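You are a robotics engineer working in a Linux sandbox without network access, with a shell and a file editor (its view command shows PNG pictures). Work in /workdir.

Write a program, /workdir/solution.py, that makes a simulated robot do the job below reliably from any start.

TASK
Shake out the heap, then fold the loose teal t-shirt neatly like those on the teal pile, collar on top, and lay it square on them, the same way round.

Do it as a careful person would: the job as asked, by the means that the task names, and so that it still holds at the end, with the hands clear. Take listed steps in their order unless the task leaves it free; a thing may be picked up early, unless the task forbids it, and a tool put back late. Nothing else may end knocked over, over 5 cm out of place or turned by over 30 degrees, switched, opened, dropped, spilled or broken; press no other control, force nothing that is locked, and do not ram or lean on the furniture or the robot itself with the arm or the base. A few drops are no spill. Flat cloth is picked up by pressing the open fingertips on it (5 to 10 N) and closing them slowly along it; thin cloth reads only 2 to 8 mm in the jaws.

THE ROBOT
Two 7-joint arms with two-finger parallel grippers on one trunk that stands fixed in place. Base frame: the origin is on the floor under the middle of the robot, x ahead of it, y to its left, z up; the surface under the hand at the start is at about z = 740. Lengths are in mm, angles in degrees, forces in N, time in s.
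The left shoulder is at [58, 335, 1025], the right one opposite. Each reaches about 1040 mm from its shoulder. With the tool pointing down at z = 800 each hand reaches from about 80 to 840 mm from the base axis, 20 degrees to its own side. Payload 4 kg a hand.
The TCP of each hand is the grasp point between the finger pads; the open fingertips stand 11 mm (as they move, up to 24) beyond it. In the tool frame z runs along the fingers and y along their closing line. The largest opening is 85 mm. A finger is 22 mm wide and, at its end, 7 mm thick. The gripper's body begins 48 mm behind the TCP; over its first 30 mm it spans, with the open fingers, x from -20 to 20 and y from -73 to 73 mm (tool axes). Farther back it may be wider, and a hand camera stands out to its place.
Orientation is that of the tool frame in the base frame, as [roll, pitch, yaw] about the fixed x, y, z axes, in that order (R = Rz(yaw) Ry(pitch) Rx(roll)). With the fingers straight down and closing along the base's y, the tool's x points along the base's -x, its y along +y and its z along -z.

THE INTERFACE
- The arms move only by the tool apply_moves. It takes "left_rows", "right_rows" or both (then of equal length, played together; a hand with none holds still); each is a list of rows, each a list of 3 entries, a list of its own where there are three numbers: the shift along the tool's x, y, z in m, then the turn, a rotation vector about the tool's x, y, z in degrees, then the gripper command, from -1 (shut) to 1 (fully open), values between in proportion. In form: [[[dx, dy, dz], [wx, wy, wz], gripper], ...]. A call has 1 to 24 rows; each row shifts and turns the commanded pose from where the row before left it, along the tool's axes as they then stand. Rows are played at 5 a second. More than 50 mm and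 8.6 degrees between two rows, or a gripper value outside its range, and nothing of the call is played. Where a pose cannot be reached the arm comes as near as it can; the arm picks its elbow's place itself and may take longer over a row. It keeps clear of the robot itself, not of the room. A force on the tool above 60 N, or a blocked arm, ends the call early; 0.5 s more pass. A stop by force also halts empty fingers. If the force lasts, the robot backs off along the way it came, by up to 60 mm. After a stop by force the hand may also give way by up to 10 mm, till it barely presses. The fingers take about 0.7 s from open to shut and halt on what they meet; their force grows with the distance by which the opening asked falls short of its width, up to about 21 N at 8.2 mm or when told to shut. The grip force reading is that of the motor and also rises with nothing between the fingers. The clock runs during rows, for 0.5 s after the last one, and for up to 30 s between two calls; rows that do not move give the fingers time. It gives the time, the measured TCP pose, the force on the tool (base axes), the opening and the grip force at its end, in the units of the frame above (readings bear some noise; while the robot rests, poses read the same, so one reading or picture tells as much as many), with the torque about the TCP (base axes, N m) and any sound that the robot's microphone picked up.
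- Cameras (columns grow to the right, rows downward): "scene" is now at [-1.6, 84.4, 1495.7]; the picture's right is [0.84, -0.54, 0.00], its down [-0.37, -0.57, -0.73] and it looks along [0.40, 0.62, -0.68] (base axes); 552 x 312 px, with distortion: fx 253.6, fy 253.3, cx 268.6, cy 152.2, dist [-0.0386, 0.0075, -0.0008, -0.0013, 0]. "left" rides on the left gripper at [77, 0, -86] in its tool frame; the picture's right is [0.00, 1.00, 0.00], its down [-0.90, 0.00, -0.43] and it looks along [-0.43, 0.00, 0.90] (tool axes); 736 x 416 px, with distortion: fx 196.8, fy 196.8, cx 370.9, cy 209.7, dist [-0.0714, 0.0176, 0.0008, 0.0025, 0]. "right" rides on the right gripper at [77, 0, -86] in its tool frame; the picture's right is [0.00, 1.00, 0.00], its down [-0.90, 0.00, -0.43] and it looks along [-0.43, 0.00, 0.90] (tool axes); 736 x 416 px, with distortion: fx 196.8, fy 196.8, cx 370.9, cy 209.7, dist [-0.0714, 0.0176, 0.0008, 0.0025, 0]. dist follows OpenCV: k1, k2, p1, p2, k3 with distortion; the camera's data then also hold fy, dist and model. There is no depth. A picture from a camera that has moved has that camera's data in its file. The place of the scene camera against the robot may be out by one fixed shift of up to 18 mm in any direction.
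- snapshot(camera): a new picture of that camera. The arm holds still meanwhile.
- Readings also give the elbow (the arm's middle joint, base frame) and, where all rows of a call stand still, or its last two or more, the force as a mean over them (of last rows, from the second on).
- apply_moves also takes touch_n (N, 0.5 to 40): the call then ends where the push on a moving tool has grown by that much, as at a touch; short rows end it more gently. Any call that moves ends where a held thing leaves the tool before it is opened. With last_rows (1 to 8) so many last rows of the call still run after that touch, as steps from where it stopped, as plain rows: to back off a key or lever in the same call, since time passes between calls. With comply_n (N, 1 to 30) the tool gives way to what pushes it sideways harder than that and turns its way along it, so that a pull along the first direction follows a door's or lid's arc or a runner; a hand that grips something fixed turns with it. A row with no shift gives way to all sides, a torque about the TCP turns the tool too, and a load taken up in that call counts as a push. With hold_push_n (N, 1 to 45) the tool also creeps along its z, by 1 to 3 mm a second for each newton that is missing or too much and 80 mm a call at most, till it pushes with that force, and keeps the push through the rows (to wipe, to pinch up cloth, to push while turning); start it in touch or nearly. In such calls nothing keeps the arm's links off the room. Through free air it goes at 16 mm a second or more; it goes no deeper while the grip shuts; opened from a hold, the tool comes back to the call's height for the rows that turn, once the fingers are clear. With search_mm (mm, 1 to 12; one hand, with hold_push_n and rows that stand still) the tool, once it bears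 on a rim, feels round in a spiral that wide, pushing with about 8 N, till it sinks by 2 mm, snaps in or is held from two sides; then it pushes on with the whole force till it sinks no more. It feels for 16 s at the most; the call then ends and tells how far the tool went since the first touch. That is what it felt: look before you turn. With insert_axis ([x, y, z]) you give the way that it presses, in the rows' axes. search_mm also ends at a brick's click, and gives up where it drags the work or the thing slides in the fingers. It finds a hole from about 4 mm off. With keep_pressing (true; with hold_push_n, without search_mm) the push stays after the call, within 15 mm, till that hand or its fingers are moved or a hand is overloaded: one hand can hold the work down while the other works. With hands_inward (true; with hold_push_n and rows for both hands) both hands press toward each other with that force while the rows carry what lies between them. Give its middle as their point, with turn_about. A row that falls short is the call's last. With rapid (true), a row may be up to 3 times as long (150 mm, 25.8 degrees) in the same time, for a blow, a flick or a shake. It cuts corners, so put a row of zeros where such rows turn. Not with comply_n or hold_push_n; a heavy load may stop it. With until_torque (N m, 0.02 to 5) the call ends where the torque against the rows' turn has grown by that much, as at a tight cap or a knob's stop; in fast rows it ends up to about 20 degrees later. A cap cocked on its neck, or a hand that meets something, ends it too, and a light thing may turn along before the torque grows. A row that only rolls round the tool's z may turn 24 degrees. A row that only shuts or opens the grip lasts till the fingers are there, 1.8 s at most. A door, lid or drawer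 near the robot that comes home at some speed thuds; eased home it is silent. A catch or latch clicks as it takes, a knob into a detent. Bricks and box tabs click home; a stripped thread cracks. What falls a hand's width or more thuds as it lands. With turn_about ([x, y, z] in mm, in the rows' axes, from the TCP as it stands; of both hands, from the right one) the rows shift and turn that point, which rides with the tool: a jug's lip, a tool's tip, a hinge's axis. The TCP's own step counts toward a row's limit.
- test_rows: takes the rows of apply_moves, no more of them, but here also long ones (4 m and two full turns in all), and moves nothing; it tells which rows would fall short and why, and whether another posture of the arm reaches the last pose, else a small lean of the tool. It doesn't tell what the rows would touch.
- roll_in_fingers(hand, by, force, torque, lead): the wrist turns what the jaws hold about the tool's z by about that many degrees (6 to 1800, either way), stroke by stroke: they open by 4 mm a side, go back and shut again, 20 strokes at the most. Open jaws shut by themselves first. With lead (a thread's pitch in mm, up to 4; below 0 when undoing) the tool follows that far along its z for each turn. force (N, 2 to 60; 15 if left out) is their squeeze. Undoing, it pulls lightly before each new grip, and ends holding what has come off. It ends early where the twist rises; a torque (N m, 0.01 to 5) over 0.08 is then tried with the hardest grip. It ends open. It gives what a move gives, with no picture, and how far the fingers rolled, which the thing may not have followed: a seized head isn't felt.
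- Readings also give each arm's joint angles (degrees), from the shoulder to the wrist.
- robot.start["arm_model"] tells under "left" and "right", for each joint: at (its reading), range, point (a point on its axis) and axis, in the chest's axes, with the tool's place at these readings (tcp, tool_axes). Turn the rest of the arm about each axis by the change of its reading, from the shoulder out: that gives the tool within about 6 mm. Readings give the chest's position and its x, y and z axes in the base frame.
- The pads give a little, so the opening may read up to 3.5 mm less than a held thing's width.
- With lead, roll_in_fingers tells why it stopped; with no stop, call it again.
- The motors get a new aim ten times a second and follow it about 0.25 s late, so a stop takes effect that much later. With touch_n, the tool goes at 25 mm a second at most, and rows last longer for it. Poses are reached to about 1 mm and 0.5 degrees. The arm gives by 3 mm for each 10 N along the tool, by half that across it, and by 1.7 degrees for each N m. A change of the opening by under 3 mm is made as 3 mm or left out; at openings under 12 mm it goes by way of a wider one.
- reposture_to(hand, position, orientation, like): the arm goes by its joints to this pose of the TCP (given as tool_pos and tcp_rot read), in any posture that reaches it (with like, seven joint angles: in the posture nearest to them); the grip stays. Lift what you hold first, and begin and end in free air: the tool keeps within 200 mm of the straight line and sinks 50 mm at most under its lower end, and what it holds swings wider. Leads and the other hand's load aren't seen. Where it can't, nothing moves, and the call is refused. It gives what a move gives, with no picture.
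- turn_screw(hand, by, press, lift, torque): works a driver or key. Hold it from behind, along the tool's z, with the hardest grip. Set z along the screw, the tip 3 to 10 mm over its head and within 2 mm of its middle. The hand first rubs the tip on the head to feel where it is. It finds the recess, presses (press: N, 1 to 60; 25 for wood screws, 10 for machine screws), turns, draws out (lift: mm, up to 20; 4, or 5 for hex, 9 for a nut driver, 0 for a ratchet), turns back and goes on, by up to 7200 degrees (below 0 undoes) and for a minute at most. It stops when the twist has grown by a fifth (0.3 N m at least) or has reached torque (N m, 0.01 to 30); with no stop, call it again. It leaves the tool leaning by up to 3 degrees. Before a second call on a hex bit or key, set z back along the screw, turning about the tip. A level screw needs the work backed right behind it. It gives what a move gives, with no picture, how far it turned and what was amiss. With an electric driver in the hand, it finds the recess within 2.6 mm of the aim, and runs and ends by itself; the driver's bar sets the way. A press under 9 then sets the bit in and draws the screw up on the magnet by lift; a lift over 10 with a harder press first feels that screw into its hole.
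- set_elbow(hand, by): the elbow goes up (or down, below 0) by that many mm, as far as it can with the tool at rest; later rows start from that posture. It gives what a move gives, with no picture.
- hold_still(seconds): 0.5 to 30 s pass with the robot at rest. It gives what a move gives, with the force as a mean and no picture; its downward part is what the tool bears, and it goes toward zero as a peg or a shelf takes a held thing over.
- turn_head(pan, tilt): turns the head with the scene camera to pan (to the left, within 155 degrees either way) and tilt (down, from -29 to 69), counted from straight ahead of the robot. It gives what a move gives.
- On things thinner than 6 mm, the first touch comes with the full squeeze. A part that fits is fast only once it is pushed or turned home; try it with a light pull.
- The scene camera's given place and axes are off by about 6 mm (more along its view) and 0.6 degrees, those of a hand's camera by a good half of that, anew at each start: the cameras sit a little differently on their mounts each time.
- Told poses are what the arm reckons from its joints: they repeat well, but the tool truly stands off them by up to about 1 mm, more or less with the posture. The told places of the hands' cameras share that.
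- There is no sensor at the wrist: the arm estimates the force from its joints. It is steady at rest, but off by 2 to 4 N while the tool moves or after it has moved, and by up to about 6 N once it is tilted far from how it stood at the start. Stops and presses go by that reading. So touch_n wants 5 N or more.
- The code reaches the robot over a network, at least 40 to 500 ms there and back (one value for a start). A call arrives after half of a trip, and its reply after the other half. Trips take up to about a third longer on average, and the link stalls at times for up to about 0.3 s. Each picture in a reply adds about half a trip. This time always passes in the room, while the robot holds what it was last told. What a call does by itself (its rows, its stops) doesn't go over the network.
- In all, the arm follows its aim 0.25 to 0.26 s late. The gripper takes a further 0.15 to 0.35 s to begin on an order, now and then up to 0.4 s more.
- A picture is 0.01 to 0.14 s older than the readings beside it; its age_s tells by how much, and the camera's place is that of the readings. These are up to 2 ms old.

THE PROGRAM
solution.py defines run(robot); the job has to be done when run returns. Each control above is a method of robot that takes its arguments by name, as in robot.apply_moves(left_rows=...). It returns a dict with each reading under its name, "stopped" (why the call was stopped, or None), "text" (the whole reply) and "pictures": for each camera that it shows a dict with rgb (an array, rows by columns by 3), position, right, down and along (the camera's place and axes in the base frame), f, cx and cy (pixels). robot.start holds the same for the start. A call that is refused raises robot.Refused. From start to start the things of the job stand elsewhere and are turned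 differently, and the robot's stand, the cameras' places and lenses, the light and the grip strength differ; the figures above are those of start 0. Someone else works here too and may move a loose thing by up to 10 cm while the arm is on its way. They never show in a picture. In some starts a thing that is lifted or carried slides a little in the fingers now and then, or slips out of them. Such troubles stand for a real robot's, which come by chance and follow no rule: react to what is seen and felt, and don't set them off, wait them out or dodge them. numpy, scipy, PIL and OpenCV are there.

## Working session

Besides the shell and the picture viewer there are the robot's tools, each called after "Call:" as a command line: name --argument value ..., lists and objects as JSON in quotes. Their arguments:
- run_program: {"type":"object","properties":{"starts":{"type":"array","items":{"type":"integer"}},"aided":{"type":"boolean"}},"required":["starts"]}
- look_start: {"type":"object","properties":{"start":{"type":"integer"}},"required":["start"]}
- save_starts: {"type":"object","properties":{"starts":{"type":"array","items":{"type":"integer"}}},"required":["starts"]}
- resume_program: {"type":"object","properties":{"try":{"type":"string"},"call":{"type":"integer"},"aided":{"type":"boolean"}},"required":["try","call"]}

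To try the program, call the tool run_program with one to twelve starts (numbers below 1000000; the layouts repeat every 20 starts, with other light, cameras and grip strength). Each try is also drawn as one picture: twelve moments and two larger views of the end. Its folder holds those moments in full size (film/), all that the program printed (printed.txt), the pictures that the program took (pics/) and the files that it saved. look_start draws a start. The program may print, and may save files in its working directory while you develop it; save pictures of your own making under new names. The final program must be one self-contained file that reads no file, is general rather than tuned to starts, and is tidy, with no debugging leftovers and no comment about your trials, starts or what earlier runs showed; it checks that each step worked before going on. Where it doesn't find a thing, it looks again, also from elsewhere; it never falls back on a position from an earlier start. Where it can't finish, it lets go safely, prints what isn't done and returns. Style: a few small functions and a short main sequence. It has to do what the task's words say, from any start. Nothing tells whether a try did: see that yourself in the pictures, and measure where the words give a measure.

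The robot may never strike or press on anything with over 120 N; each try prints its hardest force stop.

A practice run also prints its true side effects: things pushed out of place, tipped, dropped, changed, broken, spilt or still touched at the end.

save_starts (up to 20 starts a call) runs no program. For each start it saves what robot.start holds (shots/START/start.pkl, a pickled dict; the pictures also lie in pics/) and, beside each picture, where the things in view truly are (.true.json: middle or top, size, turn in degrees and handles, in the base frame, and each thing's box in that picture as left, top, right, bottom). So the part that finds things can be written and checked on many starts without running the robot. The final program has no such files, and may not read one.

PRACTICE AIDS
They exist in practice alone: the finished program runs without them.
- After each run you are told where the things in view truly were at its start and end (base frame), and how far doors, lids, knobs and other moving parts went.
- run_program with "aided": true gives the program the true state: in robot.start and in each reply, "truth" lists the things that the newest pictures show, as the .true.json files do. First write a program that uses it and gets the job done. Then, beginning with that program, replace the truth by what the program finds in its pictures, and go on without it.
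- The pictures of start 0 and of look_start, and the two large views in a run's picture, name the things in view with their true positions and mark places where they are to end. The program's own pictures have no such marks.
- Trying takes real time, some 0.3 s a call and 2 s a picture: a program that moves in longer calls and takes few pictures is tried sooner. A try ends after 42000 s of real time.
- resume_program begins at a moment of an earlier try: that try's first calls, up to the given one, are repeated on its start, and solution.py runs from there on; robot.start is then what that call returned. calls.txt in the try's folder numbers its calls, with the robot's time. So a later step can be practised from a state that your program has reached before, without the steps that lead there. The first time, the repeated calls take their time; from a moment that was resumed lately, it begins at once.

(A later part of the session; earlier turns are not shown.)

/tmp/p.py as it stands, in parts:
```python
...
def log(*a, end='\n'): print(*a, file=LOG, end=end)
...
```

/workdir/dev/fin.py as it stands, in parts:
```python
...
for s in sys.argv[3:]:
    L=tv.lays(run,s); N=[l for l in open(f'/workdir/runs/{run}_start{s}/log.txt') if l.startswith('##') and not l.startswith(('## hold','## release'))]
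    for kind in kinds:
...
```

Call:
run_program --starts '[24,25,26,27,28,29,30,31,32,33,34,35]' --aided true

```text
start 24: the program ran to its end; ended at 309 s after 137 calls; force stops 0; side effects: none; picture: runs/013_start24/film.png
truly, at the start (base frame, mm): teal t-shirt middle [546.0, 429.0, 770.0], its own corners (two of the hem, then the upper outer ends) [[540.0, 349.0, 742.0], [576.0, 424.0, 745.0], [632.0, 432.0, 741.0], [469.0, 358.0, 741.0]], the middle of its top edge [553.0, 529.0, 749.0], 17% lying open
truly, at the end (base frame, mm): teal t-shirt middle [463.0, 105.0, 755.0], its own corners (two of the hem, then the upper outer ends) [[567.0, 300.0, 749.0], [579.0, 266.0, 742.0], [555.0, 114.0, 744.0], [516.0, 140.0, 761.0]], the middle of its top edge [458.0, -22.0, 758.0], 28% lying open
Not done: no time for another attempt

start 25: the program ran to its end; ended at 355 s after 155 calls; force stops 0; side effects: none; picture: runs/013_start25/film.png
truly, at the start (base frame, mm): teal t-shirt middle [544.0, 454.0, 772.0], its own corners (two of the hem, then the upper outer ends) [[512.0, 510.0, 742.0], [550.0, 444.0, 741.0], [529.0, 335.0, 741.0], [461.0, 451.0, 741.0]], the middle of its top edge [490.0, 349.0, 744.0], 18% lying open; folded teal t-shirt middle [468.0, 722.0, 771.0], turned -69.0 degrees; folded teal t-shirt middle [476.0, 734.0, 750.0], turned -72.0 degrees
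truly, at the end (base frame, mm): teal t-shirt middle [478.0, 718.0, 793.0], its own corners (two of the hem, then the upper outer ends) [[570.0, 797.0, 785.0], [588.0, 738.0, 790.0], [491.0, 729.0, 792.0], [441.0, 771.0, 790.0]], the middle of its top edge [590.0, 761.0, 794.0], 29% lying open; folded teal t-shirt middle [466.0, 713.0, 771.0], turned -67.0 degrees; folded teal t-shirt middle [475.0, 706.0, 750.0], turned -68.0 degrees
The shirt lies folded on the pile.

start 26: the program ran to its end; ended at 362 s after 162 calls; force stops 0; side effects: none; picture: runs/013_start26/film.png
truly, at the start (base frame, mm): teal t-shirt middle [545.0, 442.0, 770.0], its own corners (two of the hem, then the upper outer ends) [[575.0, 516.0, 742.0], [518.0, 455.0, 745.0], [462.0, 463.0, 741.0], [640.0, 486.0, 741.0]], the middle of its top edge [510.0, 347.0, 749.0], 17% lying open; folded teal t-shirt middle [479.0, 759.0, 771.0], turned -69.0 degrees; folded teal t-shirt middle [488.0, 770.0, 750.0], turned -71.0 degrees
truly, at the end (base frame, mm): teal t-shirt middle [592.0, 241.0, 748.0], its own corners (two of the hem, then the upper outer ends) [[637.0, 0.0, 750.0], [522.0, 0.0, 759.0], [639.0, 368.0, 757.0], [616.0, 344.0, 760.0]], the middle of its top edge [614.0, 449.0, 742.0], 55% lying open
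Not done: no time for another attempt

start 27: the program ran to its end; ended at 357 s after 165 calls; force stops 0; side effects: none; picture: runs/013_start27/film.png
truly, at the start (base frame, mm): teal t-shirt middle [563.0, 430.0, 772.0], its own corners (two of the hem, then the upper outer ends) [[626.0, 442.0, 742.0], [552.0, 428.0, 741.0], [455.0, 482.0, 741.0], [587.0, 510.0, 741.0]], the middle of its top edge [481.0, 515.0, 744.0], 18% lying open; folded teal t-shirt middle [507.0, 743.0, 771.0], turned -61.0 degrees; folded teal t-shirt middle [513.0, 752.0, 750.0], turned -64.0 degrees
truly, at the end (base frame, mm): teal t-shirt middle [514.0, 717.0, 801.0], its own corners (two of the hem, then the upper outer ends) [[462.0, 721.0, 788.0], [629.0, 762.0, 791.0], [517.0, 737.0, 782.0], [474.0, 736.0, 789.0]], the middle of its top edge [633.0, 778.0, 781.0], 26% lying open; folded teal t-shirt middle [506.0, 731.0, 771.0], turned -59.0 degrees; folded teal t-shirt middle [514.0, 723.0, 750.0], turned -59.0 degrees
The shirt lies folded on the pile.

start 28: the program ran to its end; ended at 346 s after 159 calls; force stops 0; side effects: none; picture: runs/013_start28/film.png
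truly, at the start (base frame, mm): teal t-shirt middle [545.0, 454.0, 772.0], its own corners (two of the hem, then the upper outer ends) [[515.0, 511.0, 742.0], [550.0, 444.0, 741.0], [525.0, 336.0, 741.0], [461.0, 455.0, 741.0]], the middle of its top edge [486.0, 351.0, 744.0], 18% lying open; folded teal t-shirt middle [504.0, 829.0, 771.0], turned -116.0 degrees; folded teal t-shirt middle [514.0, 834.0, 750.0], turned -118.0 degrees
truly, at the end (base frame, mm): teal t-shirt middle [456.0, 91.0, 758.0], its own corners (two of the hem, then the upper outer ends) [[550.0, 268.0, 757.0], [564.0, 223.0, 759.0], [547.0, 107.0, 746.0], [490.0, 147.0, 767.0]], the middle of its top edge [446.0, 26.0, 775.0], 26% lying open
Not done: no time for another attempt

start 29: the program ran to its end; ended at 318 s after 152 calls; force stops 0; side effects: none; picture: runs/013_start29/film.png
truly, at the start (base frame, mm): teal t-shirt middle [532.0, 421.0, 772.0], its own corners (two of the hem, then the upper outer ends) [[517.0, 359.0, 742.0], [535.0, 432.0, 741.0], [626.0, 496.0, 741.0], [594.0, 365.0, 741.0]], the middle of its top edge [644.0, 459.0, 744.0], 18% lying open; folded teal t-shirt middle [505.0, 873.0, 771.0], turned -104.0 degrees; folded teal t-shirt middle [515.0, 871.0, 750.0], turned -106.0 degrees
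truly, at the end (base frame, mm): teal t-shirt middle [498.0, 854.0, 803.0], its own corners (two of the hem, then the upper outer ends) [[474.0, 906.0, 788.0], [583.0, 799.0, 795.0], [542.0, 819.0, 800.0], [514.0, 863.0, 804.0]], the middle of its top edge [609.0, 806.0, 793.0], 25% lying open; folded teal t-shirt middle [501.0, 870.0, 771.0], turned -97.0 degrees; folded teal t-shirt middle [507.0, 848.0, 750.0], turned -95.0 degrees
The shirt lies folded on the pile.

start 30: the program ran to its end; ended at 284 s after 128 calls; force stops 0; side effects: none; picture: runs/013_start30/film.png
truly, at the start (base frame, mm): teal t-shirt middle [535.0, 419.0, 772.0], its own corners (two of the hem, then the upper outer ends) [[534.0, 354.0, 742.0], [536.0, 430.0, 741.0], [611.0, 512.0, 741.0], [608.0, 377.0, 741.0]], the middle of its top edge [637.0, 480.0, 744.0], 18% lying open; folded teal t-shirt middle [444.0, 856.0, 771.0], turned -99.0 degrees
truly, at the end (base frame, mm): teal t-shirt middle [505.0, 133.0, 758.0], its own corners (two of the hem, then the upper outer ends) [[599.0, 221.0, 744.0], [592.0, 272.0, 746.0], [531.0, 180.0, 755.0], [476.0, 168.0, 769.0]], the middle of its top edge [539.0, 66.0, 741.0], 33% lying open
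Not done: no time for another attempt

start 31: the program ran to its end; ended at 369 s after 156 calls; force stops 0; side effects: none; picture: runs/013_start31/film.png
truly, at the start (base frame, mm): teal t-shirt middle [546.0, 454.0, 772.0], its own corners (two of the hem, then the upper outer ends) [[521.0, 513.0, 742.0], [551.0, 444.0, 741.0], [518.0, 337.0, 741.0], [463.0, 461.0, 741.0]], the middle of its top edge [481.0, 356.0, 744.0], 18% lying open; folded teal t-shirt middle [460.0, 769.0, 771.0], turned -96.0 degrees; folded teal t-shirt middle [469.0, 767.0, 750.0], turned -98.0 degrees
truly, at the end (base frame, mm): teal t-shirt middle [461.0, 774.0, 794.0], its own corners (two of the hem, then the upper outer ends) [[570.0, 777.0, 788.0], [591.0, 725.0, 788.0], [448.0, 784.0, 787.0], [449.0, 749.0, 797.0]], the middle of its top edge [571.0, 766.0, 795.0], 28% lying open; folded teal t-shirt middle [457.0, 773.0, 771.0], turned -94.0 degrees; folded teal t-shirt middle [465.0, 766.0, 750.0], turned -95.0 degrees
The shirt lies folded on the pile.

start 32: the program ran to its end; ended at 308 s after 136 calls; force stops 0; side effects: none; picture: runs/013_start32/film.png
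truly, at the start (base frame, mm): teal t-shirt middle [535.0, 451.0, 772.0], its own corners (two of the hem, then the upper outer ends) [[479.0, 482.0, 742.0], [544.0, 445.0, 741.0], [582.0, 341.0, 741.0], [464.0, 406.0, 741.0]], the middle of its top edge [542.0, 333.0, 744.0], 18% lying open; folded teal t-shirt middle [421.0, 824.0, 771.0], turned -91.0 degrees; folded teal t-shirt middle [430.0, 826.0, 750.0], turned -94.0 degrees
truly, at the end (base frame, mm): teal t-shirt middle [561.0, 43.0, 751.0], its own corners (two of the hem, then the upper outer ends) [[631.0, 134.0, 753.0], [532.0, 118.0, 745.0], [569.0, 89.0, 752.0], [601.0, 41.0, 762.0]], the middle of its top edge [581.0, 174.0, 742.0], 32% lying open
Not done: no time for another attempt

start 33: the program ran to its end; ended at 360 s after 157 calls; force stops 0; side effects: none; picture: runs/013_start33/film.png
truly, at the start (base frame, mm): teal t-shirt middle [563.0, 441.0, 772.0], its own corners (two of the hem, then the upper outer ends) [[609.0, 486.0, 742.0], [555.0, 433.0, 741.0], [444.0, 426.0, 741.0], [539.0, 521.0, 741.0]], the middle of its top edge [448.0, 467.0, 744.0], 18% lying open; folded teal t-shirt middle [477.0, 779.0, 771.0], turned -101.0 degrees; folded teal t-shirt middle [487.0, 775.0, 750.0], turned -103.0 degrees
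truly, at the end (base frame, mm): teal t-shirt middle [462.0, 108.0, 758.0], its own corners (two of the hem, then the upper outer ends) [[569.0, 273.0, 770.0], [646.0, 226.0, 753.0], [531.0, 175.0, 770.0], [415.0, 187.0, 746.0]], the middle of its top edge [452.0, 24.0, 776.0], 31% lying open
Not done: no time for another attempt

start 34: the program ran to its end; ended at 403 s after 182 calls; force stops 0; side effects: none; picture: runs/013_start34/film.png
truly, at the start (base frame, mm): teal t-shirt middle [544.0, 416.0, 772.0], its own corners (two of the hem, then the upper outer ends) [[572.0, 358.0, 742.0], [539.0, 426.0, 741.0], [569.0, 534.0, 741.0], [628.0, 412.0, 741.0]], the middle of its top edge [607.0, 517.0, 744.0], 18% lying open; folded teal t-shirt middle [507.0, 717.0, 771.0], turned -58.0 degrees; folded teal t-shirt middle [513.0, 726.0, 750.0], turned -60.0 degrees
truly, at the end (base frame, mm): teal t-shirt middle [507.0, 658.0, 782.0], its own corners (two of the hem, then the upper outer ends) [[648.0, 654.0, 745.0], [534.0, 416.0, 752.0], [471.0, 657.0, 815.0], [486.0, 723.0, 783.0]], the middle of its top edge [606.0, 795.0, 790.0], 43% lying open; folded teal t-shirt middle [499.0, 724.0, 771.0], turned -56.0 degrees; folded teal t-shirt middle [508.0, 719.0, 750.0], turned -57.0 degrees
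Not done: no time for another attempt

start 35: the program ran to its end; ended at 438 s after 187 calls; force stops 0; side effects: none; picture: runs/013_start35/film.png
truly, at the start (base frame, mm): teal t-shirt middle [527.0, 441.0, 772.0], its own corners (two of the hem, then the upper outer ends) [[464.0, 431.0, 742.0], [538.0, 443.0, 741.0], [632.0, 384.0, 741.0], [499.0, 362.0, 741.0]], the middle of its top edge [605.0, 352.0, 744.0], 18% lying open; folded teal t-shirt middle [463.0, 717.0, 771.0], turned -90.0 degrees; folded teal t-shirt middle [472.0, 721.0, 750.0], turned -92.0 degrees
truly, at the end (base frame, mm): teal t-shirt middle [552.0, 212.0, 747.0], its own corners (two of the hem, then the upper outer ends) [[359.0, -8.0, 752.0], [702.0, -28.0, 749.0], [816.0, 268.0, 741.0], [325.0, 391.0, 752.0]], the middle of its top edge [585.0, 356.0, 742.0], 83% lying open
Not done: time cap
```

```bash
cd /workdir/dev; for n in 24 25 26 27 28 29 30 31 32 33 34 35; do echo "-- $n $(grep VARIANT ../runs/013_start$n/log.txt)"; grep -E '^## (strip|collar|packet|laid)|FLAT|Trace|NOTE' ../runs/013_start$n/log.txt | sed -E 's/z=[0-9.]+ //; s/\.[0-9][0-9]//g' | cut -c1-130; done
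```

```text
-- 24 VARIANT 9 20 (48, 28, 7, 14) 20
   NOTE right hand out of reach, approached as far as the arm can: row 1
   NOTE right hand out of reach, approached as far as the arm can: row 1
FLAT 8
   NOTE left hand out of reach, approached as far as the arm can: row 1
## strip 542 -11 84  out=14 width=228 hemwidth=191 hem=7
## collar 514 -292 84  along=3 across=-12 width=228
## packet 559 61 79  out=30 length=246 width=235
## packet 558 61 80  out=28 length=244 width=233
## laid 462 353 0  out=28 area=3850 top=-5 middle=-6
-- 25 VARIANT 14 0 (56, 34, 12, 14) 20
   NOTE right hand out of reach, approached as far as the arm can: row 1
   NOTE right hand out of reach, approached as far as the arm can: row 1
   NOTE right hand out of reach, approached as far as the arm can: row 1
   NOTE right hand out of reach, approached as far as the arm can: row 1
FLAT 12
   NOTE right hand out of reach, approached as far as the arm can: row 1
## strip 543 -27 84  out=8 width=215 hemwidth=190 hem=6
## collar 516 -292 84  along=490 across=82 width=61
## collar 516 -292 84  along=4 across=-6 width=220
## packet 557 60 85  out=14 length=251 width=217
## packet 557 60 84  out=15 length=251 width=217
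## laid 502 351 -12  out=14 area=3612 top=10 middle=1
   NOTE stopped in row 1 (left hand): the held thing left the tool; the commanded pose is now the measured one
-- 26 VARIANT 9 0 (44, 24, 14, 10) 20
   NOTE right hand out of reach, approached as far as the arm can: row 1
   NOTE right hand out of reach, approached as far as the arm can: row 1
   NOTE right hand out of reach, approached as far as the arm can: row 1
   NOTE left hand out of reach, approached as far as the arm can: row 1
   NOTE right hand out of reach, approached as far as the arm can: row 1
   NOTE right hand out of reach, approached as far as the arm can: row 1
FLAT 16
## strip 566 -15 82  out=18 width=211 hemwidth=206 hem=0
-- 27 VARIANT 14 20 (48, 28, 7, 14) 20
   NOTE right hand out of reach, approached as far as the arm can: row 1
   NOTE right hand out of reach, approached as far as the arm can: row 1
   NOTE right hand out of reach, approached as far as the arm can: row 1
   NOTE left hand out of reach, approached as far as the arm can: row 1
FLAT 13
## strip 517 -22 82  out=10 width=223 hemwidth=177 hem=13
## collar 478 -289 82  along=7 across=4 width=224
   NOTE left hand out of reach, approached as far as the arm can: row 1
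## packet 529 64 80  out=22 length=253 width=227
## packet 528 65 80  out=22 length=252 width=225
## laid 571 352 -11  out=20 area=3843 top=11 middle=-7
   NOTE stopped in row 2 (left hand): the held thing left the tool; the commanded pose is now the measured one
-- 28 VARIANT 9 20 (56, 34, 12, 14) 20
   NOTE right hand out of reach, approached as far as the arm can: row 1
   NOTE right hand out of reach, approached as far as the arm can: row 1
   NOTE left hand out of reach, approached as far as the arm can: row 1
   NOTE right hand out of reach, approached as far as the arm can: row 1
   NOTE left hand out of reach, approached as far as the arm can: row 1
   NOTE right hand out of reach, approached as far as the arm can: row 1
FLAT 11
   NOTE left hand out of reach, approached as far as the arm can: row 1
## strip 515 -33 81  out=12 width=226 hemwidth=174 hem=14
## collar 475 -288 81  along=576 across=-9 width=38
## collar 475 -288 81  along=1 across=-18 width=237
   NOTE left hand out of reach, approached as far as the arm can: row 1
## packet 552 60 81  out=26 length=244 width=235
## packet 551 60 81  out=22 length=244 width=234
## laid 460 350 12  out=29 area=5118 top=24 middle=-16
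-- 29 VARIANT 14 0 (44, 24, 14, 10) 20
   NOTE right hand out of reach, approached as far as the arm can: row 1
FLAT 12
   NOTE left hand out of reach, approached as far as the arm can: row 1
   NOTE right hand out of reach, approached as far as the arm can: row 1
## strip 529 -27 86  out=13 width=211 hemwidth=170 hem=7
## collar 509 -293 86  along=634 across=-25 width=71
## collar 509 -293 86  along=6 across=31 width=213
   NOTE left hand out of reach, approached as far as the arm can: row 1
## packet 515 56 84  out=26 length=258 width=230
## packet 514 58 85  out=25 length=255 width=226
## laid 461 346 -2  out=14 area=3356 top=11 middle=-5
-- 30 VARIANT 9 0 (48, 28, 7, 14) 28
   NOTE right hand out of reach, approached as far as the arm can: row 1
   NOTE right hand out of reach, approached as far as the arm can: row 1
FLAT 8
## strip 524 -71 82  out=8 width=207 hemwidth=184 hem=3
## collar 492 -289 82  along=573 across=151 width=129
## collar 492 -289 82  along=6 across=3 width=213
## packet 538 58 82  out=18 length=250 width=218
## packet 539 59 82  out=16 length=251 width=218
   NOTE right hand out of reach, approached as far as the arm can: row 1
## laid 460 349 9  out=24 area=4837 top=17 middle=-25
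   NOTE stopped in row 1 (left hand): the held thing left the tool; the commanded pose is now the measured one
-- 31 VARIANT 14 20 (56, 34, 12, 14) 28
   NOTE right hand out of reach, approached as far as the arm can: row 1
   NOTE right hand out of reach, approached as far as the arm can: row 1
   NOTE right hand out of reach, approached as far as the arm can: row 1
   NOTE right hand out of reach, approached as far as the arm can: row 1
   NOTE right hand out of reach, approached as far as the arm can: row 1
   NOTE right hand out of reach, approached as far as the arm can: row 1
FLAT 12
   NOTE right hand out of reach, approached as far as the arm can: row 1
## strip 524 -31 82  out=10 width=215 hemwidth=183 hem=14
## collar 487 -289 82  along=6 across=1 width=221
## packet 537 68 81  out=22 length=235 width=225
## packet 537 68 81  out=23 length=235 width=226
## laid 463 356 3  out=22 area=3468 top=-2 middle=6
-- 32 VARIANT 9 20 (44, 24, 14, 10) 28
   NOTE right hand out of reach, approached as far as the arm can: row 1
   NOTE right hand out of reach, approached as far as the arm can: row 1
   NOTE stopped in row 5 (right hand): the held thing left the tool; the commanded pose is now the measured one
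   NOTE right hand out of reach, approached as far as the arm can: row 1
FLAT 12
   NOTE right hand out of reach, approached as far as the arm can: row 1
## strip 551 -32 84  out=20 width=229 hemwidth=203 hem=11
## collar 522 -291 84  along=2 across=-6 width=225
## packet 580 50 86  out=50 length=259 width=252
-- 33 VARIANT 14 0 (48, 28, 7, 14) 28
   NOTE right hand out of reach, approached as far as the arm can: row 1
   NOTE right hand out of reach, approached as far as the arm can: row 1
   NOTE right hand out of reach, approached as far as the arm can: row 1
   NOTE right hand out of reach, approached as far as the arm can: row 1
   NOTE right hand out of reach, approached as far as the arm can: row 1
FLAT 11
## strip 531 -29 82  out=10 width=211 hemwidth=185 hem=2
## collar 494 -289 82  along=-13 across=10 width=207
   NOTE right hand out of reach, approached as far as the arm can: row 1
## packet 535 52 82  out=18 length=251 width=219
## packet 535 53 83  out=18 length=250 width=217
   NOTE right hand out of reach, approached as far as the arm can: row 1
## laid 465 354 2  out=34 area=3575 top=8 middle=-32
-- 34 VARIANT 9 0 (56, 34, 12, 14) 28
   NOTE right hand out of reach, approached as far as the arm can: row 1
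   NOTE right hand out of reach, approached as far as the arm can: row 1
   NOTE right hand out of reach, approached as far as the arm can: row 1
   NOTE right hand out of reach, approached as far as the arm can: row 1
   NOTE right hand out of reach, approached as far as the arm can: row 1
FLAT 14
## strip 511 18 75  out=14 width=222 hemwidth=173 hem=0
## collar 431 -278 75  along=-8 across=-19 width=218
## packet 533 55 67  out=35 length=255 width=239
## packet 534 55 68  out=34 length=254 width=237
   NOTE right hand out of reach, approached as far as the arm can: row 1
## laid 607 357 -5  out=155 area=3912 top=0 middle=-6
-- 35 VARIANT 14 20 (44, 24, 14, 10) 28
   NOTE right hand out of reach, approached as far as the arm can: row 1
   NOTE right hand out of reach, approached as far as the arm can: row 1
   NOTE right hand out of reach, approached as far as the arm can: row 1
   NOTE right hand out of reach, approached as far as the arm can: row 1
   NOTE stopped in row 3 (right hand): the held thing left the tool; the commanded pose is now the measured one
   NOTE right hand out of reach, approached as far as the arm can: row 1
   NOTE right hand out of reach, approached as far as the arm can: row 1
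   NOTE left hand out of reach, approached as far as the arm can: row 1
   NOTE right hand out of reach, approached as far as the arm can: row 1
   NOTE left hand out of reach, approached as far as the arm can: row 1
   NOTE left hand out of reach, approached as far as the arm can: row 1
   NOTE right hand out of reach, approached as far as the arm can: row 1
   NOTE left hand out of reach, approached as far as the arm can: row 1
   NOTE right hand out of reach, approached as far as the arm can: row 1
   NOTE left hand out of reach, approached as far as the arm can: row 1
```

```bash
cd /workdir/dev; head -20 tv.py | cut -c1-200; sed -i "s/('## hold','## release')/('## hold','## release')/" fin.py; K=1 python fin.py 013 packet,laid 24 25 27 28 29 30 31 32 33 34
```

```text
import sys,glob,re,json,cv2,numpy as np,importlib.util
sp=importlib.util.spec_from_file_location('m','/workdir/dev/main.py'); m=importlib.util.module_from_spec(sp); sp.loader.exec_module(m)
def load(f):
    p=json.load(open(f[:-4]+'.json')); p={k:(np.array(v) if isinstance(v,list) else v) for k,v in p.items()}; p['rgb']=cv2.imread(f)[...,::-1].copy(); return p
def lays(run,s):
    "pictures of the lay notes, in order, with truth"
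    d=f'/workdir/runs/{run}_start{s}'; F=sorted(f for f in glob.glob(d+'/pics/*.png') if '/000_' not in f); k=-1; out=[]; n=0
    for l in open(d+'/log.txt'):
        if ' snap' in l: k+=1; t=l
        if l.startswith('##') and not l.startswith(('## hold','## release')): n+=1; out.append((n,l.split()[1],F[k],t))
    return out
def crop(p,pose,z=5,k=1.,box=(-60,540,-330,330)):
    u,v=np.meshgrid(np.arange(box[2],box[3],k),np.arange(box[1],box[0],-k)); xy=m.placed(np.dstack([v,-u]),np.array(pose,float))
    import geo
    q=geo.project(p,np.c_[xy.reshape(-1,2),np.full(u.size,740.5+z)]).reshape(*u.shape,2).astype(np.float32)
    return cv2.remap(p['rgb'],q[...,0],q[...,1],cv2.INTER_CUBIC)
if __name__=='__main__':
    R=[]
    for a in sys.argv[2:]:
        s,n=map(int,a.split('.')); e=[x for x in lays(sys.argv[1],s) if x[0]==n][0]; p=load(e[2]); P=max(m.patches(p),key=lambda q:q.area); pose,_=m.fit(P,m.SHIRT)
```

View /tmp/a.jpg

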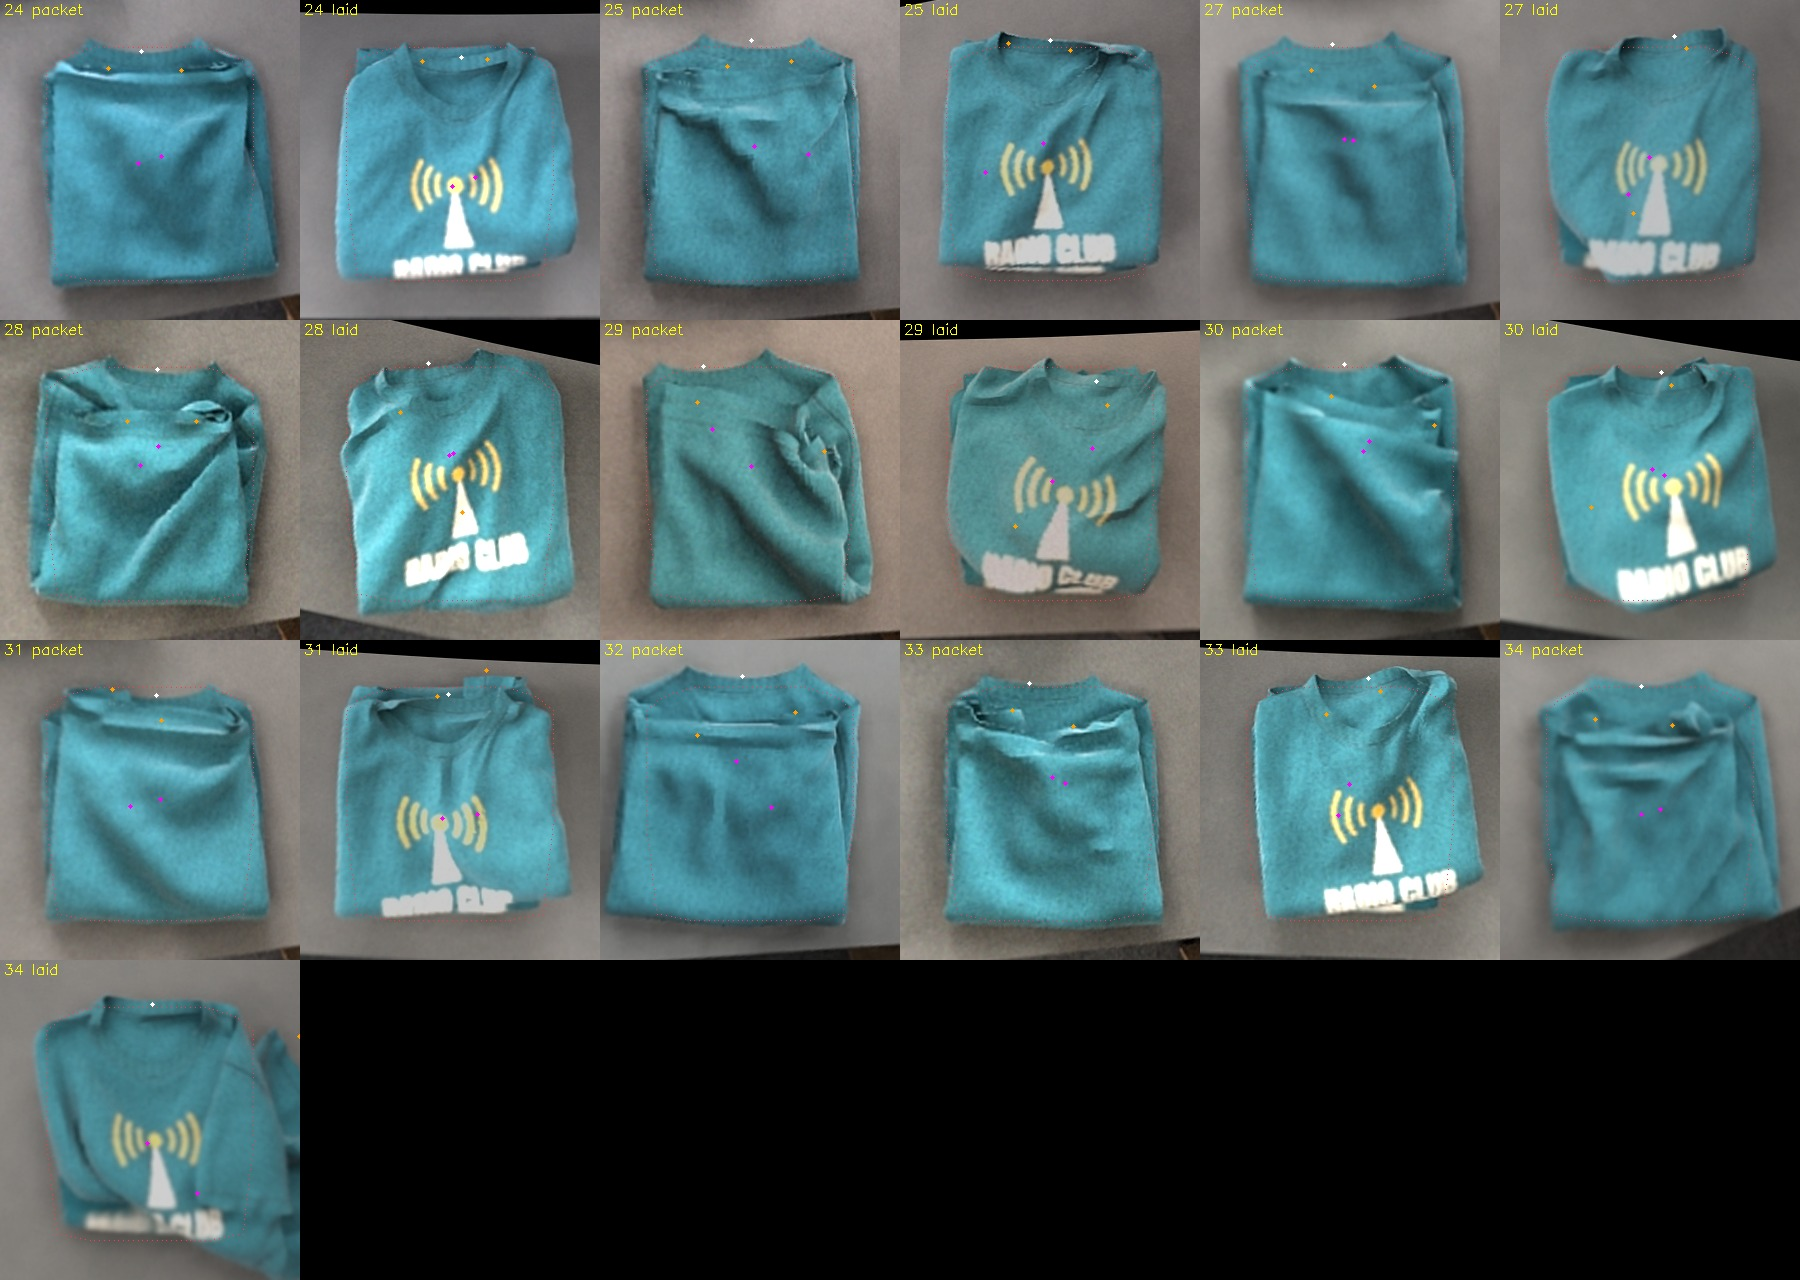

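```bash
cd /workdir/dev; K=1.15 python fin.py 013 strip 24 25 26 27 28 29 30 31 32 33 34; for n in 26 28 29; do echo "-- $n"; awk '/## strip/{f=1} f&&!/snap|## collar/{print; c++} /## packet/||c>14{exit}' ../runs/013_start$n/log.txt | sed -E 's/real [0-9]+ //; s/ t [0-9]+//' | cut -c1-175; done
```

```text
-- 26
## strip 566 -15 82  z=5.00 out=18.00 width=211.82 hemwidth=206.64 hem=0.40
c152  10 dt 3.1 | L 651 -20 801 F 0 0 0 w 44.0 q 37 68 1 37 13 78 -30 | R 472 5 803 F 0 0 1 w 44.0 q 51 37 12 114 -24 6 -25 
c153  3 dt 1.3 | L 650 -20 771 F 0 0 0 w 44.4 q 37 70 1 38 14 74 -30 | R 475 4 772 F 0 0 1 w 44.0 q 48 41 8 115 -24 0 -25 
c154  7 dt 2.6 | L 654 1 767 F -1 -1 0 w 0.0 q 36 70 2 39 14 75 -29 | R 476 25 769 F 1 1 0 w 4.0 q 51 43 11 112 -25 2 -26 
c155  1 dt 0.9 | L 654 1 792 F 0 0 0 w 0.0 q 36 68 2 40 14 76 -28 | R 476 25 794 F 0 0 0 w 4.0 q 53 40 14 112 -25 6 -26 
## release  ['657 7', '484 30', '0 0'] h=29.01
c156  8 dt 3.8 | L 655 71 914 F 0 -1 0 w 48.0 q 31 56 2 43 14 84 -21 | R 477 -44 916 F 0 1 0 w 48.8 q 54 22 24 114 -18 22 -24 
c157  5 dt 2.4 | L 649 -19 802 F 0 0 1 w 44.0 q 38 67 2 38 13 76 -29 | R 474 4 802 F 0 0 2 w 43.6 q 52 38 14 114 -26 6 -24 
c158  3 dt 1.4 | L 650 -19 770 F 1 -1 0 w 44.0 q 37 70 2 37 13 76 -30 | R 474 5 772 F 0 2 1 w 43.6 q 48 41 9 115 -26 0 -23 
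c159  7 dt 2.2 | L 654 2 767 F 0 -1 0 w 0.0 q 36 70 2 38 13 76 -28 | R 476 26 768 F -1 -1 3 w 2.8 q 52 43 12 112 -27 3 -24 
c160  1 dt 0.8 | L 654 2 791 F 0 0 0 w 0.0 q 36 68 2 38 13 77 -28 | R 475 26 794 F 0 0 -2 w 2.8 q 54 40 14 111 -26 6 -25 
## release  ['656 7', '484 31', '0 0'] h=27.31
c161  8 dt 2.6 | L 654 72 913 F -1 0 -1 w 48.8 q 31 55 2 44 13 83 -21 | R 477 -44 915 F 2 1 -1 w 48.4 q 56 22 26 114 -21 23 -21 
## release  ['656 78', '484 -40', '0 0'] h=152.76
c162  8 dt 2.2 | L 653 143 1039 F 0 1 -1 w 48.0 q 25 43 0 47 16 87 -15 | R 477 -114 1040 F 0 2 0 w 48.0 q 57 7 35 107 -10 44 -24 
-- 28
## strip 515 -33 81  z=5.00 out=12.00 width=226.64 hemwidth=174.06 hem=14.09
c105  10 dt 3.8 | L 585 -30 801 F 0 0 0 w 56.0 q 33 67 -18 41 25 84 -37 | R 441 -6 801 F 1 2 0 w 56.4 q 60 37 19 118 -18 5 -39 
c106  3 dt 1.2 | L 585 -29 768 F -1 1 0 w 56.0 q 33 69 -18 42 25 81 -38 | R 442 -5 771 F 3 0 1 w 56.4 q 58 41 17 118 -18 2 -39 
c107  7 dt 2.0 | L 590 -3 769 F -2 -2 4 w 3.6 q 30 67 -18 48 25 77 -37 | R 445 21 768 F 2 -1 3 w 2.0 q 62 43 19 114 -20 5 -41 
c108  1 dt 1.0 | L 590 -1 791 F -2 1 0 w 3.6 q 30 66 -18 47 25 80 -36 | R 445 21 793 F 2 0 1 w 2.0 q 64 40 22 114 -19 8 -41 
c109  10 dt 3.4 | L 547 -260 784 F -1 3 1 w 3.2 q 26 72 -39 51 9 45 -30 | R 410 -257 789 F 0 0 -2 w 2.0 q -10 34 -15 124 -10 23 -4 
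c110  8 dt 3.1 | L 579 -76 937 F -1 1 2 w 3.2 q 16 56 -36 49 10 75 -29 | R 436 -64 938 F 0 -1 0 w 2.0 q 30 19 -8 107 8 41 -53 
c112  7 dt 3.1 | L 631 116 787 F -2 -1 2 w 3.2 q 1 66 -34 54 17 73 -15 | R 485 129 786 F 1 -2 0 w 2.0 q 49 52 -3 78 15 42 -71 
## release  ['626 109', '489 130', '16 99'] h=22.00
c113  8 dt 2.8 | L 638 236 910 F -1 0 -1 w 48.0 q -10 57 -35 49 14 88 -6 | R 494 111 907 F 1 -1 0 w 47.6 q 45 42 -6 73 14 56 -66 
c114  5 dt 2.5 | L 513 58 1080 F -2 -1 0 w 85.2 q 16 34 -32 58 17 93 -42 | R 518 -271 983 F 0 -1 0 w 85.2 q 1 24 -10 88 5 68 -12 
c115 set_elbow 0 dt 1.3 | L 513 58 1080 F -2 0 1 w 85.2 q 20 33 -23 58 12 92 -39 
   NOTE left hand out of reach, approached as far as the arm can: row 1
## packet 552 60 81  z=12.00 out=26.39 length=244.96 width=235.54
-- 29
## strip 529 -27 86  z=5.00 out=13.18 width=211.41 hemwidth=170.11 hem=7.34
c108  10 dt 3.7 | L 595 -30 804 F 0 -1 0 w 44.4 q 35 76 -16 20 22 99 -36 | R 452 -19 802 F 1 2 0 w 44.4 q 45 35 8 117 -24 7 -23 
c109  4 dt 1.3 | L 595 -29 771 F 1 0 1 w 44.4 q 35 78 -16 22 22 96 -37 | R 453 -17 771 F 2 3 -1 w 44.4 q 43 40 4 118 -24 2 -22 
c110  7 dt 2.2 | L 597 -8 768 F 0 -1 0 w 1.7 q 32 75 -16 30 22 92 -37 | R 455 3 769 F 1 -1 2 w 6.1 q 47 41 7 115 -25 4 -24 
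c111  1 dt 0.7 | L 596 -8 792 F 0 0 -2 w 1.7 q 32 73 -16 29 22 94 -36 | R 454 4 792 F 1 4 -1 w 5.2 q 49 38 10 114 -25 8 -24 
c112  10 dt 3.4 | L 571 -277 786 F 0 0 2 w 1.7 q 31 70 -32 52 12 38 -40 | R 439 -285 788 F 1 3 -2 w 5.5 q -21 36 -21 124 -11 18 9 
c113  8 dt 3.0 | L 591 -79 946 F 0 0 -1 w 1.7 q 15 55 -37 49 10 73 -35 | R 452 -82 945 F 1 2 -1 w 5.2 q 23 18 -11 107 3 40 -41 
c115  8 dt 3.1 | L 581 126 786 F -1 0 1 w 1.7 q 5 62 -30 61 18 75 -26 | R 437 136 786 F 1 0 2 w 5.5 q 55 50 -1 81 16 44 -73 
## release  ['574 125', '442 134', '7 100'] h=22.00
c116  8 dt 3.3 | L 584 248 908 F 0 0 0 w 48.1 q -7 52 -31 60 17 88 -15 | R 442 118 907 F 0 2 0 w 48.1 q 52 40 -4 77 15 58 -69 
c117  5 dt 2.5 | L 469 69 1080 F 0 -1 0 w 85.3 q 12 28 -35 69 15 88 -45 | R 519 -261 981 F 1 1 1 w 85.3 q 4 24 -7 88 3 68 -11 
c118 set_elbow 0 dt 1.2 | L 469 69 1080 F 0 0 0 w 85.3 q 18 26 -24 69 10 87 -41 
   NOTE left hand out of reach, approached as far as the arm can: row 1
## packet 515 56 84  z=12.00 out=26.00 length=258.19 width=230.30
```

View /tmp/a.jpg

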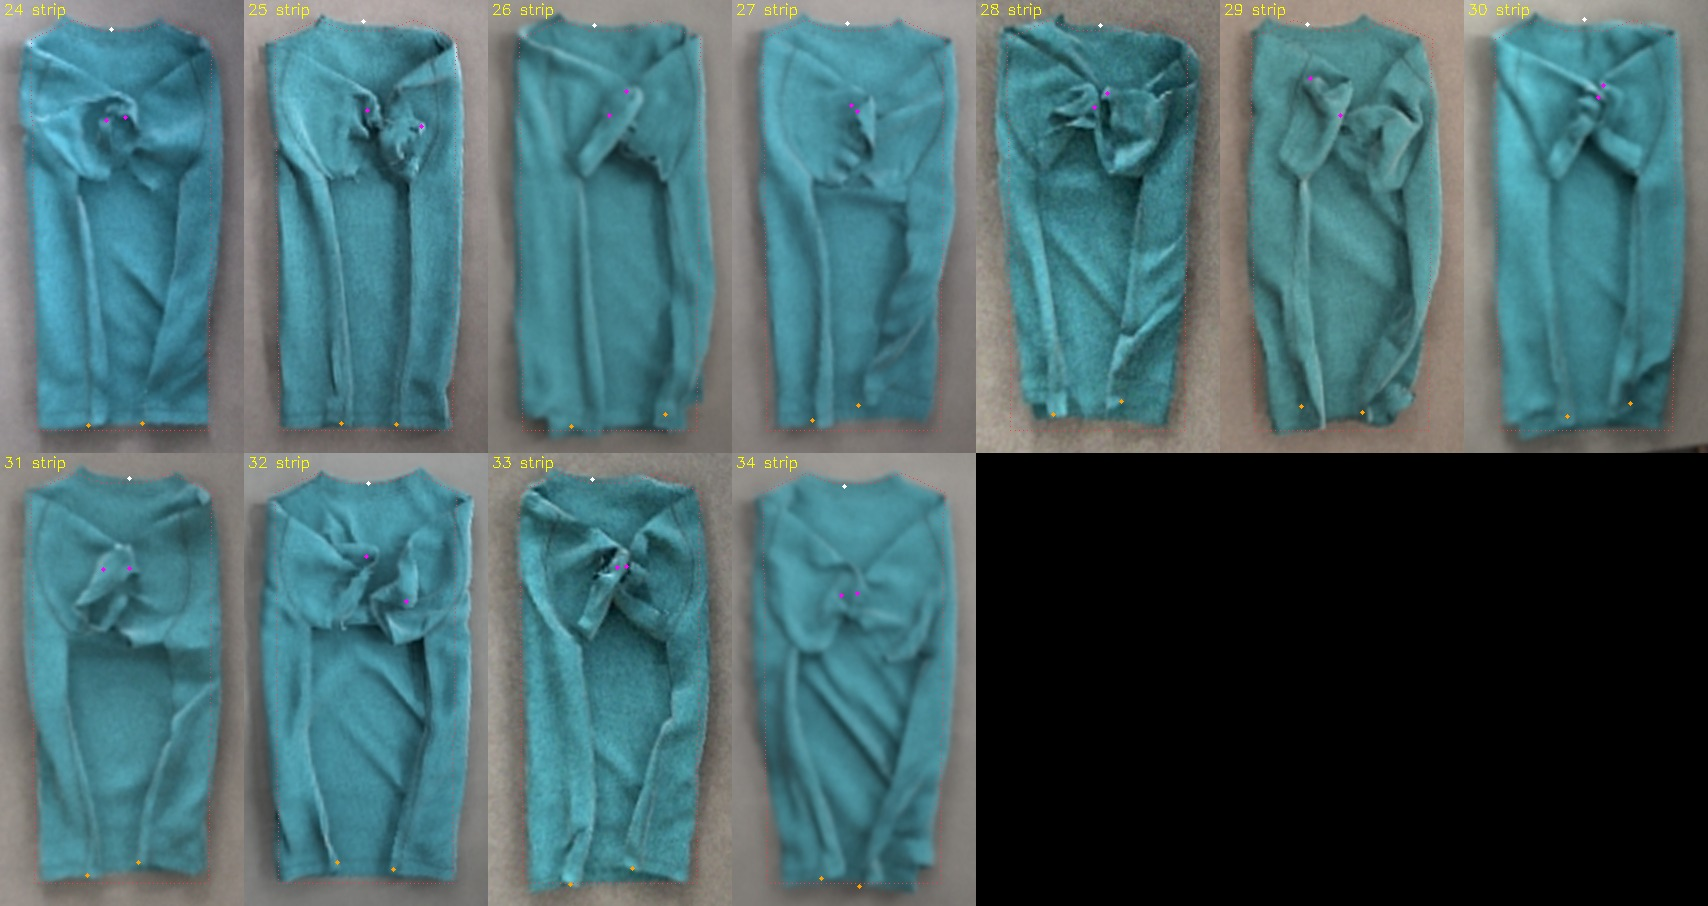

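```bash
cd /workdir/dev; for n in 24 25 26 27 28 29 30 31 32 33 34 35; do echo -n "$n $(grep VARIANT ../runs/013_start$n/log.txt | cut -d' ' -f2,3): "; python - <<E
import re
o=[];k=0
for l in open('../runs/013_start$n/log.txt'):
    if l.startswith('FLAT'): break
    if l.startswith('## pile'): k+=1
    if l.startswith('## lay'):
        k+=1; d=dict(re.findall(r'(\w+)=(\S+)',l)); p=l.split()[2:5]
        o.append('[%d:%s %.0fk s%.0f y%.0f%s]'%(k,p[2],float(d['area'])/1e3,float(d['short']),float(d['yoke']),'U'*(d['up']=='1.00')) if float(d['area'])>135e3 else '')
    if l.startswith('## hold'): o.append(' '.join(l.split('[')[0].split()[2:]).replace('smooth','sm')+(re.search(r'way=(-?)',l)[1] if 'smooth' in l else ''))
print(' '.join(x for x in o if x))
E
done; cat lv.py | head -30
```

```text
24 9 20: heap tip ends corner [6:-80 142k s82 y82] top [7:-178 140k s104 y104] side 1 [8:84 167k s11 y11]
25 14 0: heap tip ends corner [6:76 143k s80 y2U] side -1 [7:82 159k s32 y4U] side 1 [8:84 151k s66 y15] sm [9:80 151k s52 y52] sm- [10:79 152k s39 y14] sm [11:78 146k s44 y24] side 1 [12:84 168k s17 y17]
26 9 0: heap tip ends corner corner tip ends corner side 1 [11:102 137k s120 y120] side -1 [12:82 162k s26 y4U] side -1 [13:80 158k s22 y22U] side 1 [14:80 156k s31 y20] sm [15:79 157k s28 y28] sm- [16:83 161k s17 y17]
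27 14 20: heap tip tip ends corner [7:-74 151k s62 y6U] top [8:178 149k s91 y91] side 1 [9:86 165k s17 y8] sm [10:86 161k s24 y14] sm- [11:82 157k s33 y10] sm [12:81 157k s28 y28] side 1 [13:80 163k s23 y4]
28 9 20: heap tip ends corner [6:80 142k s83 y36U] side -1 [7:82 159k s36 y14U] side 1 [8:80 165k s29 y21] sm [9:82 157k s28 y17] sm- [10:77 159k s27 y27] sm- [11:80 158k s20 y20]
29 14 0: heap tip ends tip corner side 1 [8:90 158k s42 y42] sm- [9:90 155k s33 y33] sm [10:96 164k s35 y35] sm- [11:94 167k s40 y40] side 1 [12:88 161k s22 y22]
30 9 0: heap tip ends side 1 [6:81 164k s26 y26] sm- [7:83 165k s27 y27] sm- [8:82 162k s14 y14]
31 14 20: heap tip ends corner [6:78 146k s53 y4U] side -1 [7:78 155k s50 y7U] side 1 [8:81 158k s37 y2] sm [9:78 148k s47 y26] sm- [10:82 146k s63 y32] sm [11:82 139k s62 y45] side 1 [12:81 165k s14 y10]
32 9 20: heap tip ends corner [6:77 148k s94 y4U] side -1 tip corner corner [10:78 173k s4 y2U] side -1 [11:84 174k s10 y-2U] side 1 [12:83 166k s16 y16]
33 14 0: heap tip corner [5:90 139k s68 y68U] side 1 [6:81 163k s26 y8U] side -1 [7:76 157k s40 y6] sm [8:80 149k s38 y30] sm- [9:79 155k s32 y2] sm [10:77 156k s35 y11] side 1 [11:82 165k s14 y14]
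34 9 0: heap tip ends corner [6:80 156k s41 y3U] side -1 [7:79 158k s55 y3U] side 1 [8:86 145k s84 y84] sm- [9:86 152k s66 y66] sm [10:82 136k s75 y75] side 1 [11:76 160k s33 y4] sm [12:78 150k s41 y2] sm- [13:74 152k s46 y-2] sm [14:73 160k s26 y4]
35 14 20: heap tip ends tip ends corner [8:-73 156k s50 y4U] top [9:178 148k s89 y89] side 1 [10:87 161k s20 y14] sm [11:80 149k s53 y24] sm- [12:74 145k s72 y39] sm [13:84 136k s59 y59U] side 1 [14:75 147k s80 y80U] side -1 [15:82 142k s90 y90U] side 1 [16:83 150k s46 y46U] hem [17:2 158k s30 y30] side -1 [18:88 162k s20 y20U] side 1 [19:82 157k s44 y44U] side 1
import sys,re; sys.path.insert(0,'/workdir/dev')
import tv,cv2,numpy as np
m=tv.m; R=[]
for a in sys.argv[2:]:
    s,n=map(int,a.split('.')); e=[x for x in tv.lays(sys.argv[1],s) if x[0]==n][0]; p=tv.load(e[2]); P=max(m.patches(p),key=lambda q:q.area); pose,_=m.fit(P,m.SHIRT)
    K=1.25; box=(-30,500,-285,285); im=tv.crop(p,pose,4,K,box).astype(np.float32); im=np.clip((im-np.percentile(im,2)*.7)*(150/np.median(im)),0,255).astype(np.uint8)
    px=lambda q:np.int32(np.c_[-box[2]-q[:,1],box[1]-q[:,0]]/K)
    for a_,b in zip(m.SHIRT,np.roll(m.SHIRT,1,0)):
        for q in px(np.linspace(a_,b,2+int(np.linalg.norm(a_-b)/5))): im[q[1],q[0]]=255,60,60
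    q=re.search(r"truth (\[.*?\]) neck (\S+ \S+ \S+)",e[3])
    if q:
        c=np.array([list(map(float,x.split())) for x in eval(q[1])+[q[2]]])
        for i,r in enumerate(px(m.local(c[:,:2],pose))): cv2.circle(im,tuple(map(int,r)),2,(255,255,0),-1); cv2.putText(im,'%d'%(c[i,2]-740),(int(r[0])+4,int(r[1])),0,.4,(255,255,0))
    cv2.putText(im,a,(5,20),0,.6,(255,255,0)); R.append(im)
R+=[R[0]*0]*(-len(R)%4); cv2.imwrite('/tmp/a.jpg',np.vstack([np.hstack(R[i:i+4]) for i in range(0,len(R),4)])[...,::-1])
```

```bash
cd /workdir/dev; python lv.py 013 27.9 27.10 27.11 27.12 31.8 31.9 31.10 31.11 30.6 30.7 30.8 25.8 35.10 35.11 35.12 25.9; awk '/## hold smooth/{f=1} f{print; c++} c>5{exit}' ../runs/013_start31/log.txt | sed -E 's/real [0-9]+ //; s/ t [0-9]+//' | cut -c1-175;  awk '/## hold smooth/{f=1} f{print; c++} c>5{exit}' ../runs/013_start30/log.txt | sed -E 's/real [0-9]+ //; s/ t [0-9]+//' | cut -c1-175
```

```text
## hold smooth  ['690 362', '462 396', '710 449', '469 485'] way=1.00 press=14.00 pad=20.00
c67  12 dt 3.7 | L 690 361 796 F 0 0 -1 w 20.0 q 3 57 13 61 -12 63 10 | R 456 382 798 F -1 1 1 w 19.6 q 60 61 -1 72 -21 3 24 
c68  3 dt 1.4 | L 690 362 768 F 0 0 0 w 20.0 q 2 59 13 62 -13 60 10 | R 455 380 768 F 0 1 1 w 19.6 q 58 64 -4 72 -20 1 25 
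c69  7 dt 2.2 | L 711 446 767 F -1 -4 5 w 20.3 q -6 64 12 52 -12 65 17 | R 464 469 767 F 0 -2 4 w 20.0 q 66 74 10 45 -22 18 14 
c70  5 dt 2.5 | L 708 518 892 F 1 -1 -1 w 20.0 q -11 54 14 51 -12 71 22 | R 465 403 896 F -1 2 0 w 19.6 q 66 61 15 42 -18 47 10 
c71  8 dt 3.2 | L 478 232 1249 F 1 0 -2 w 85.1 q 20 16 11 50 -4 110 -10 | R 519 -130 981 F 0 0 -1 w 84.8 q 43 31 32 81 -16 73 -10 
## hold smooth  ['662 -13', '394 18', '663 -61', '379 -27'] way=-1.00 press=9.00 pad=0.00
c46  10 dt 3.0 | L 659 -10 798 F 0 2 -3 w 0.0 q 23 58 -14 63 16 48 -5 | R 392 16 797 F 0 -2 -3 w 0.0 q 55 39 11 103 -8 35 -21 
c47  3 dt 1.3 | L 658 -11 769 F -1 0 0 w 0.0 q 23 60 -14 64 16 46 -6 | R 392 16 768 F -1 -2 -1 w 0.0 q 53 42 9 103 -9 32 -20 
c48  7 dt 2.2 | L 659 -58 767 F 0 1 0 w 0.0 q 28 64 -13 55 15 51 -8 | R 377 -28 766 F -1 0 -3 w 0.0 q 50 39 8 112 -9 26 -17 
c49  4 dt 1.8 | L 660 11 895 F 0 2 0 w 0.0 q 22 52 -15 54 13 66 -1 | R 377 -98 894 F -1 -2 -2 w 0.0 q 46 20 11 114 -4 43 -13 
c50  6 dt 2.7 | L 479 229 1249 F 0 -1 0 w 84.7 q 8 17 -9 49 3 110 -16 | R 520 -130 981 F -3 -1 -1 w 84.7 q 35 30 19 80 -10 72 -16 
```

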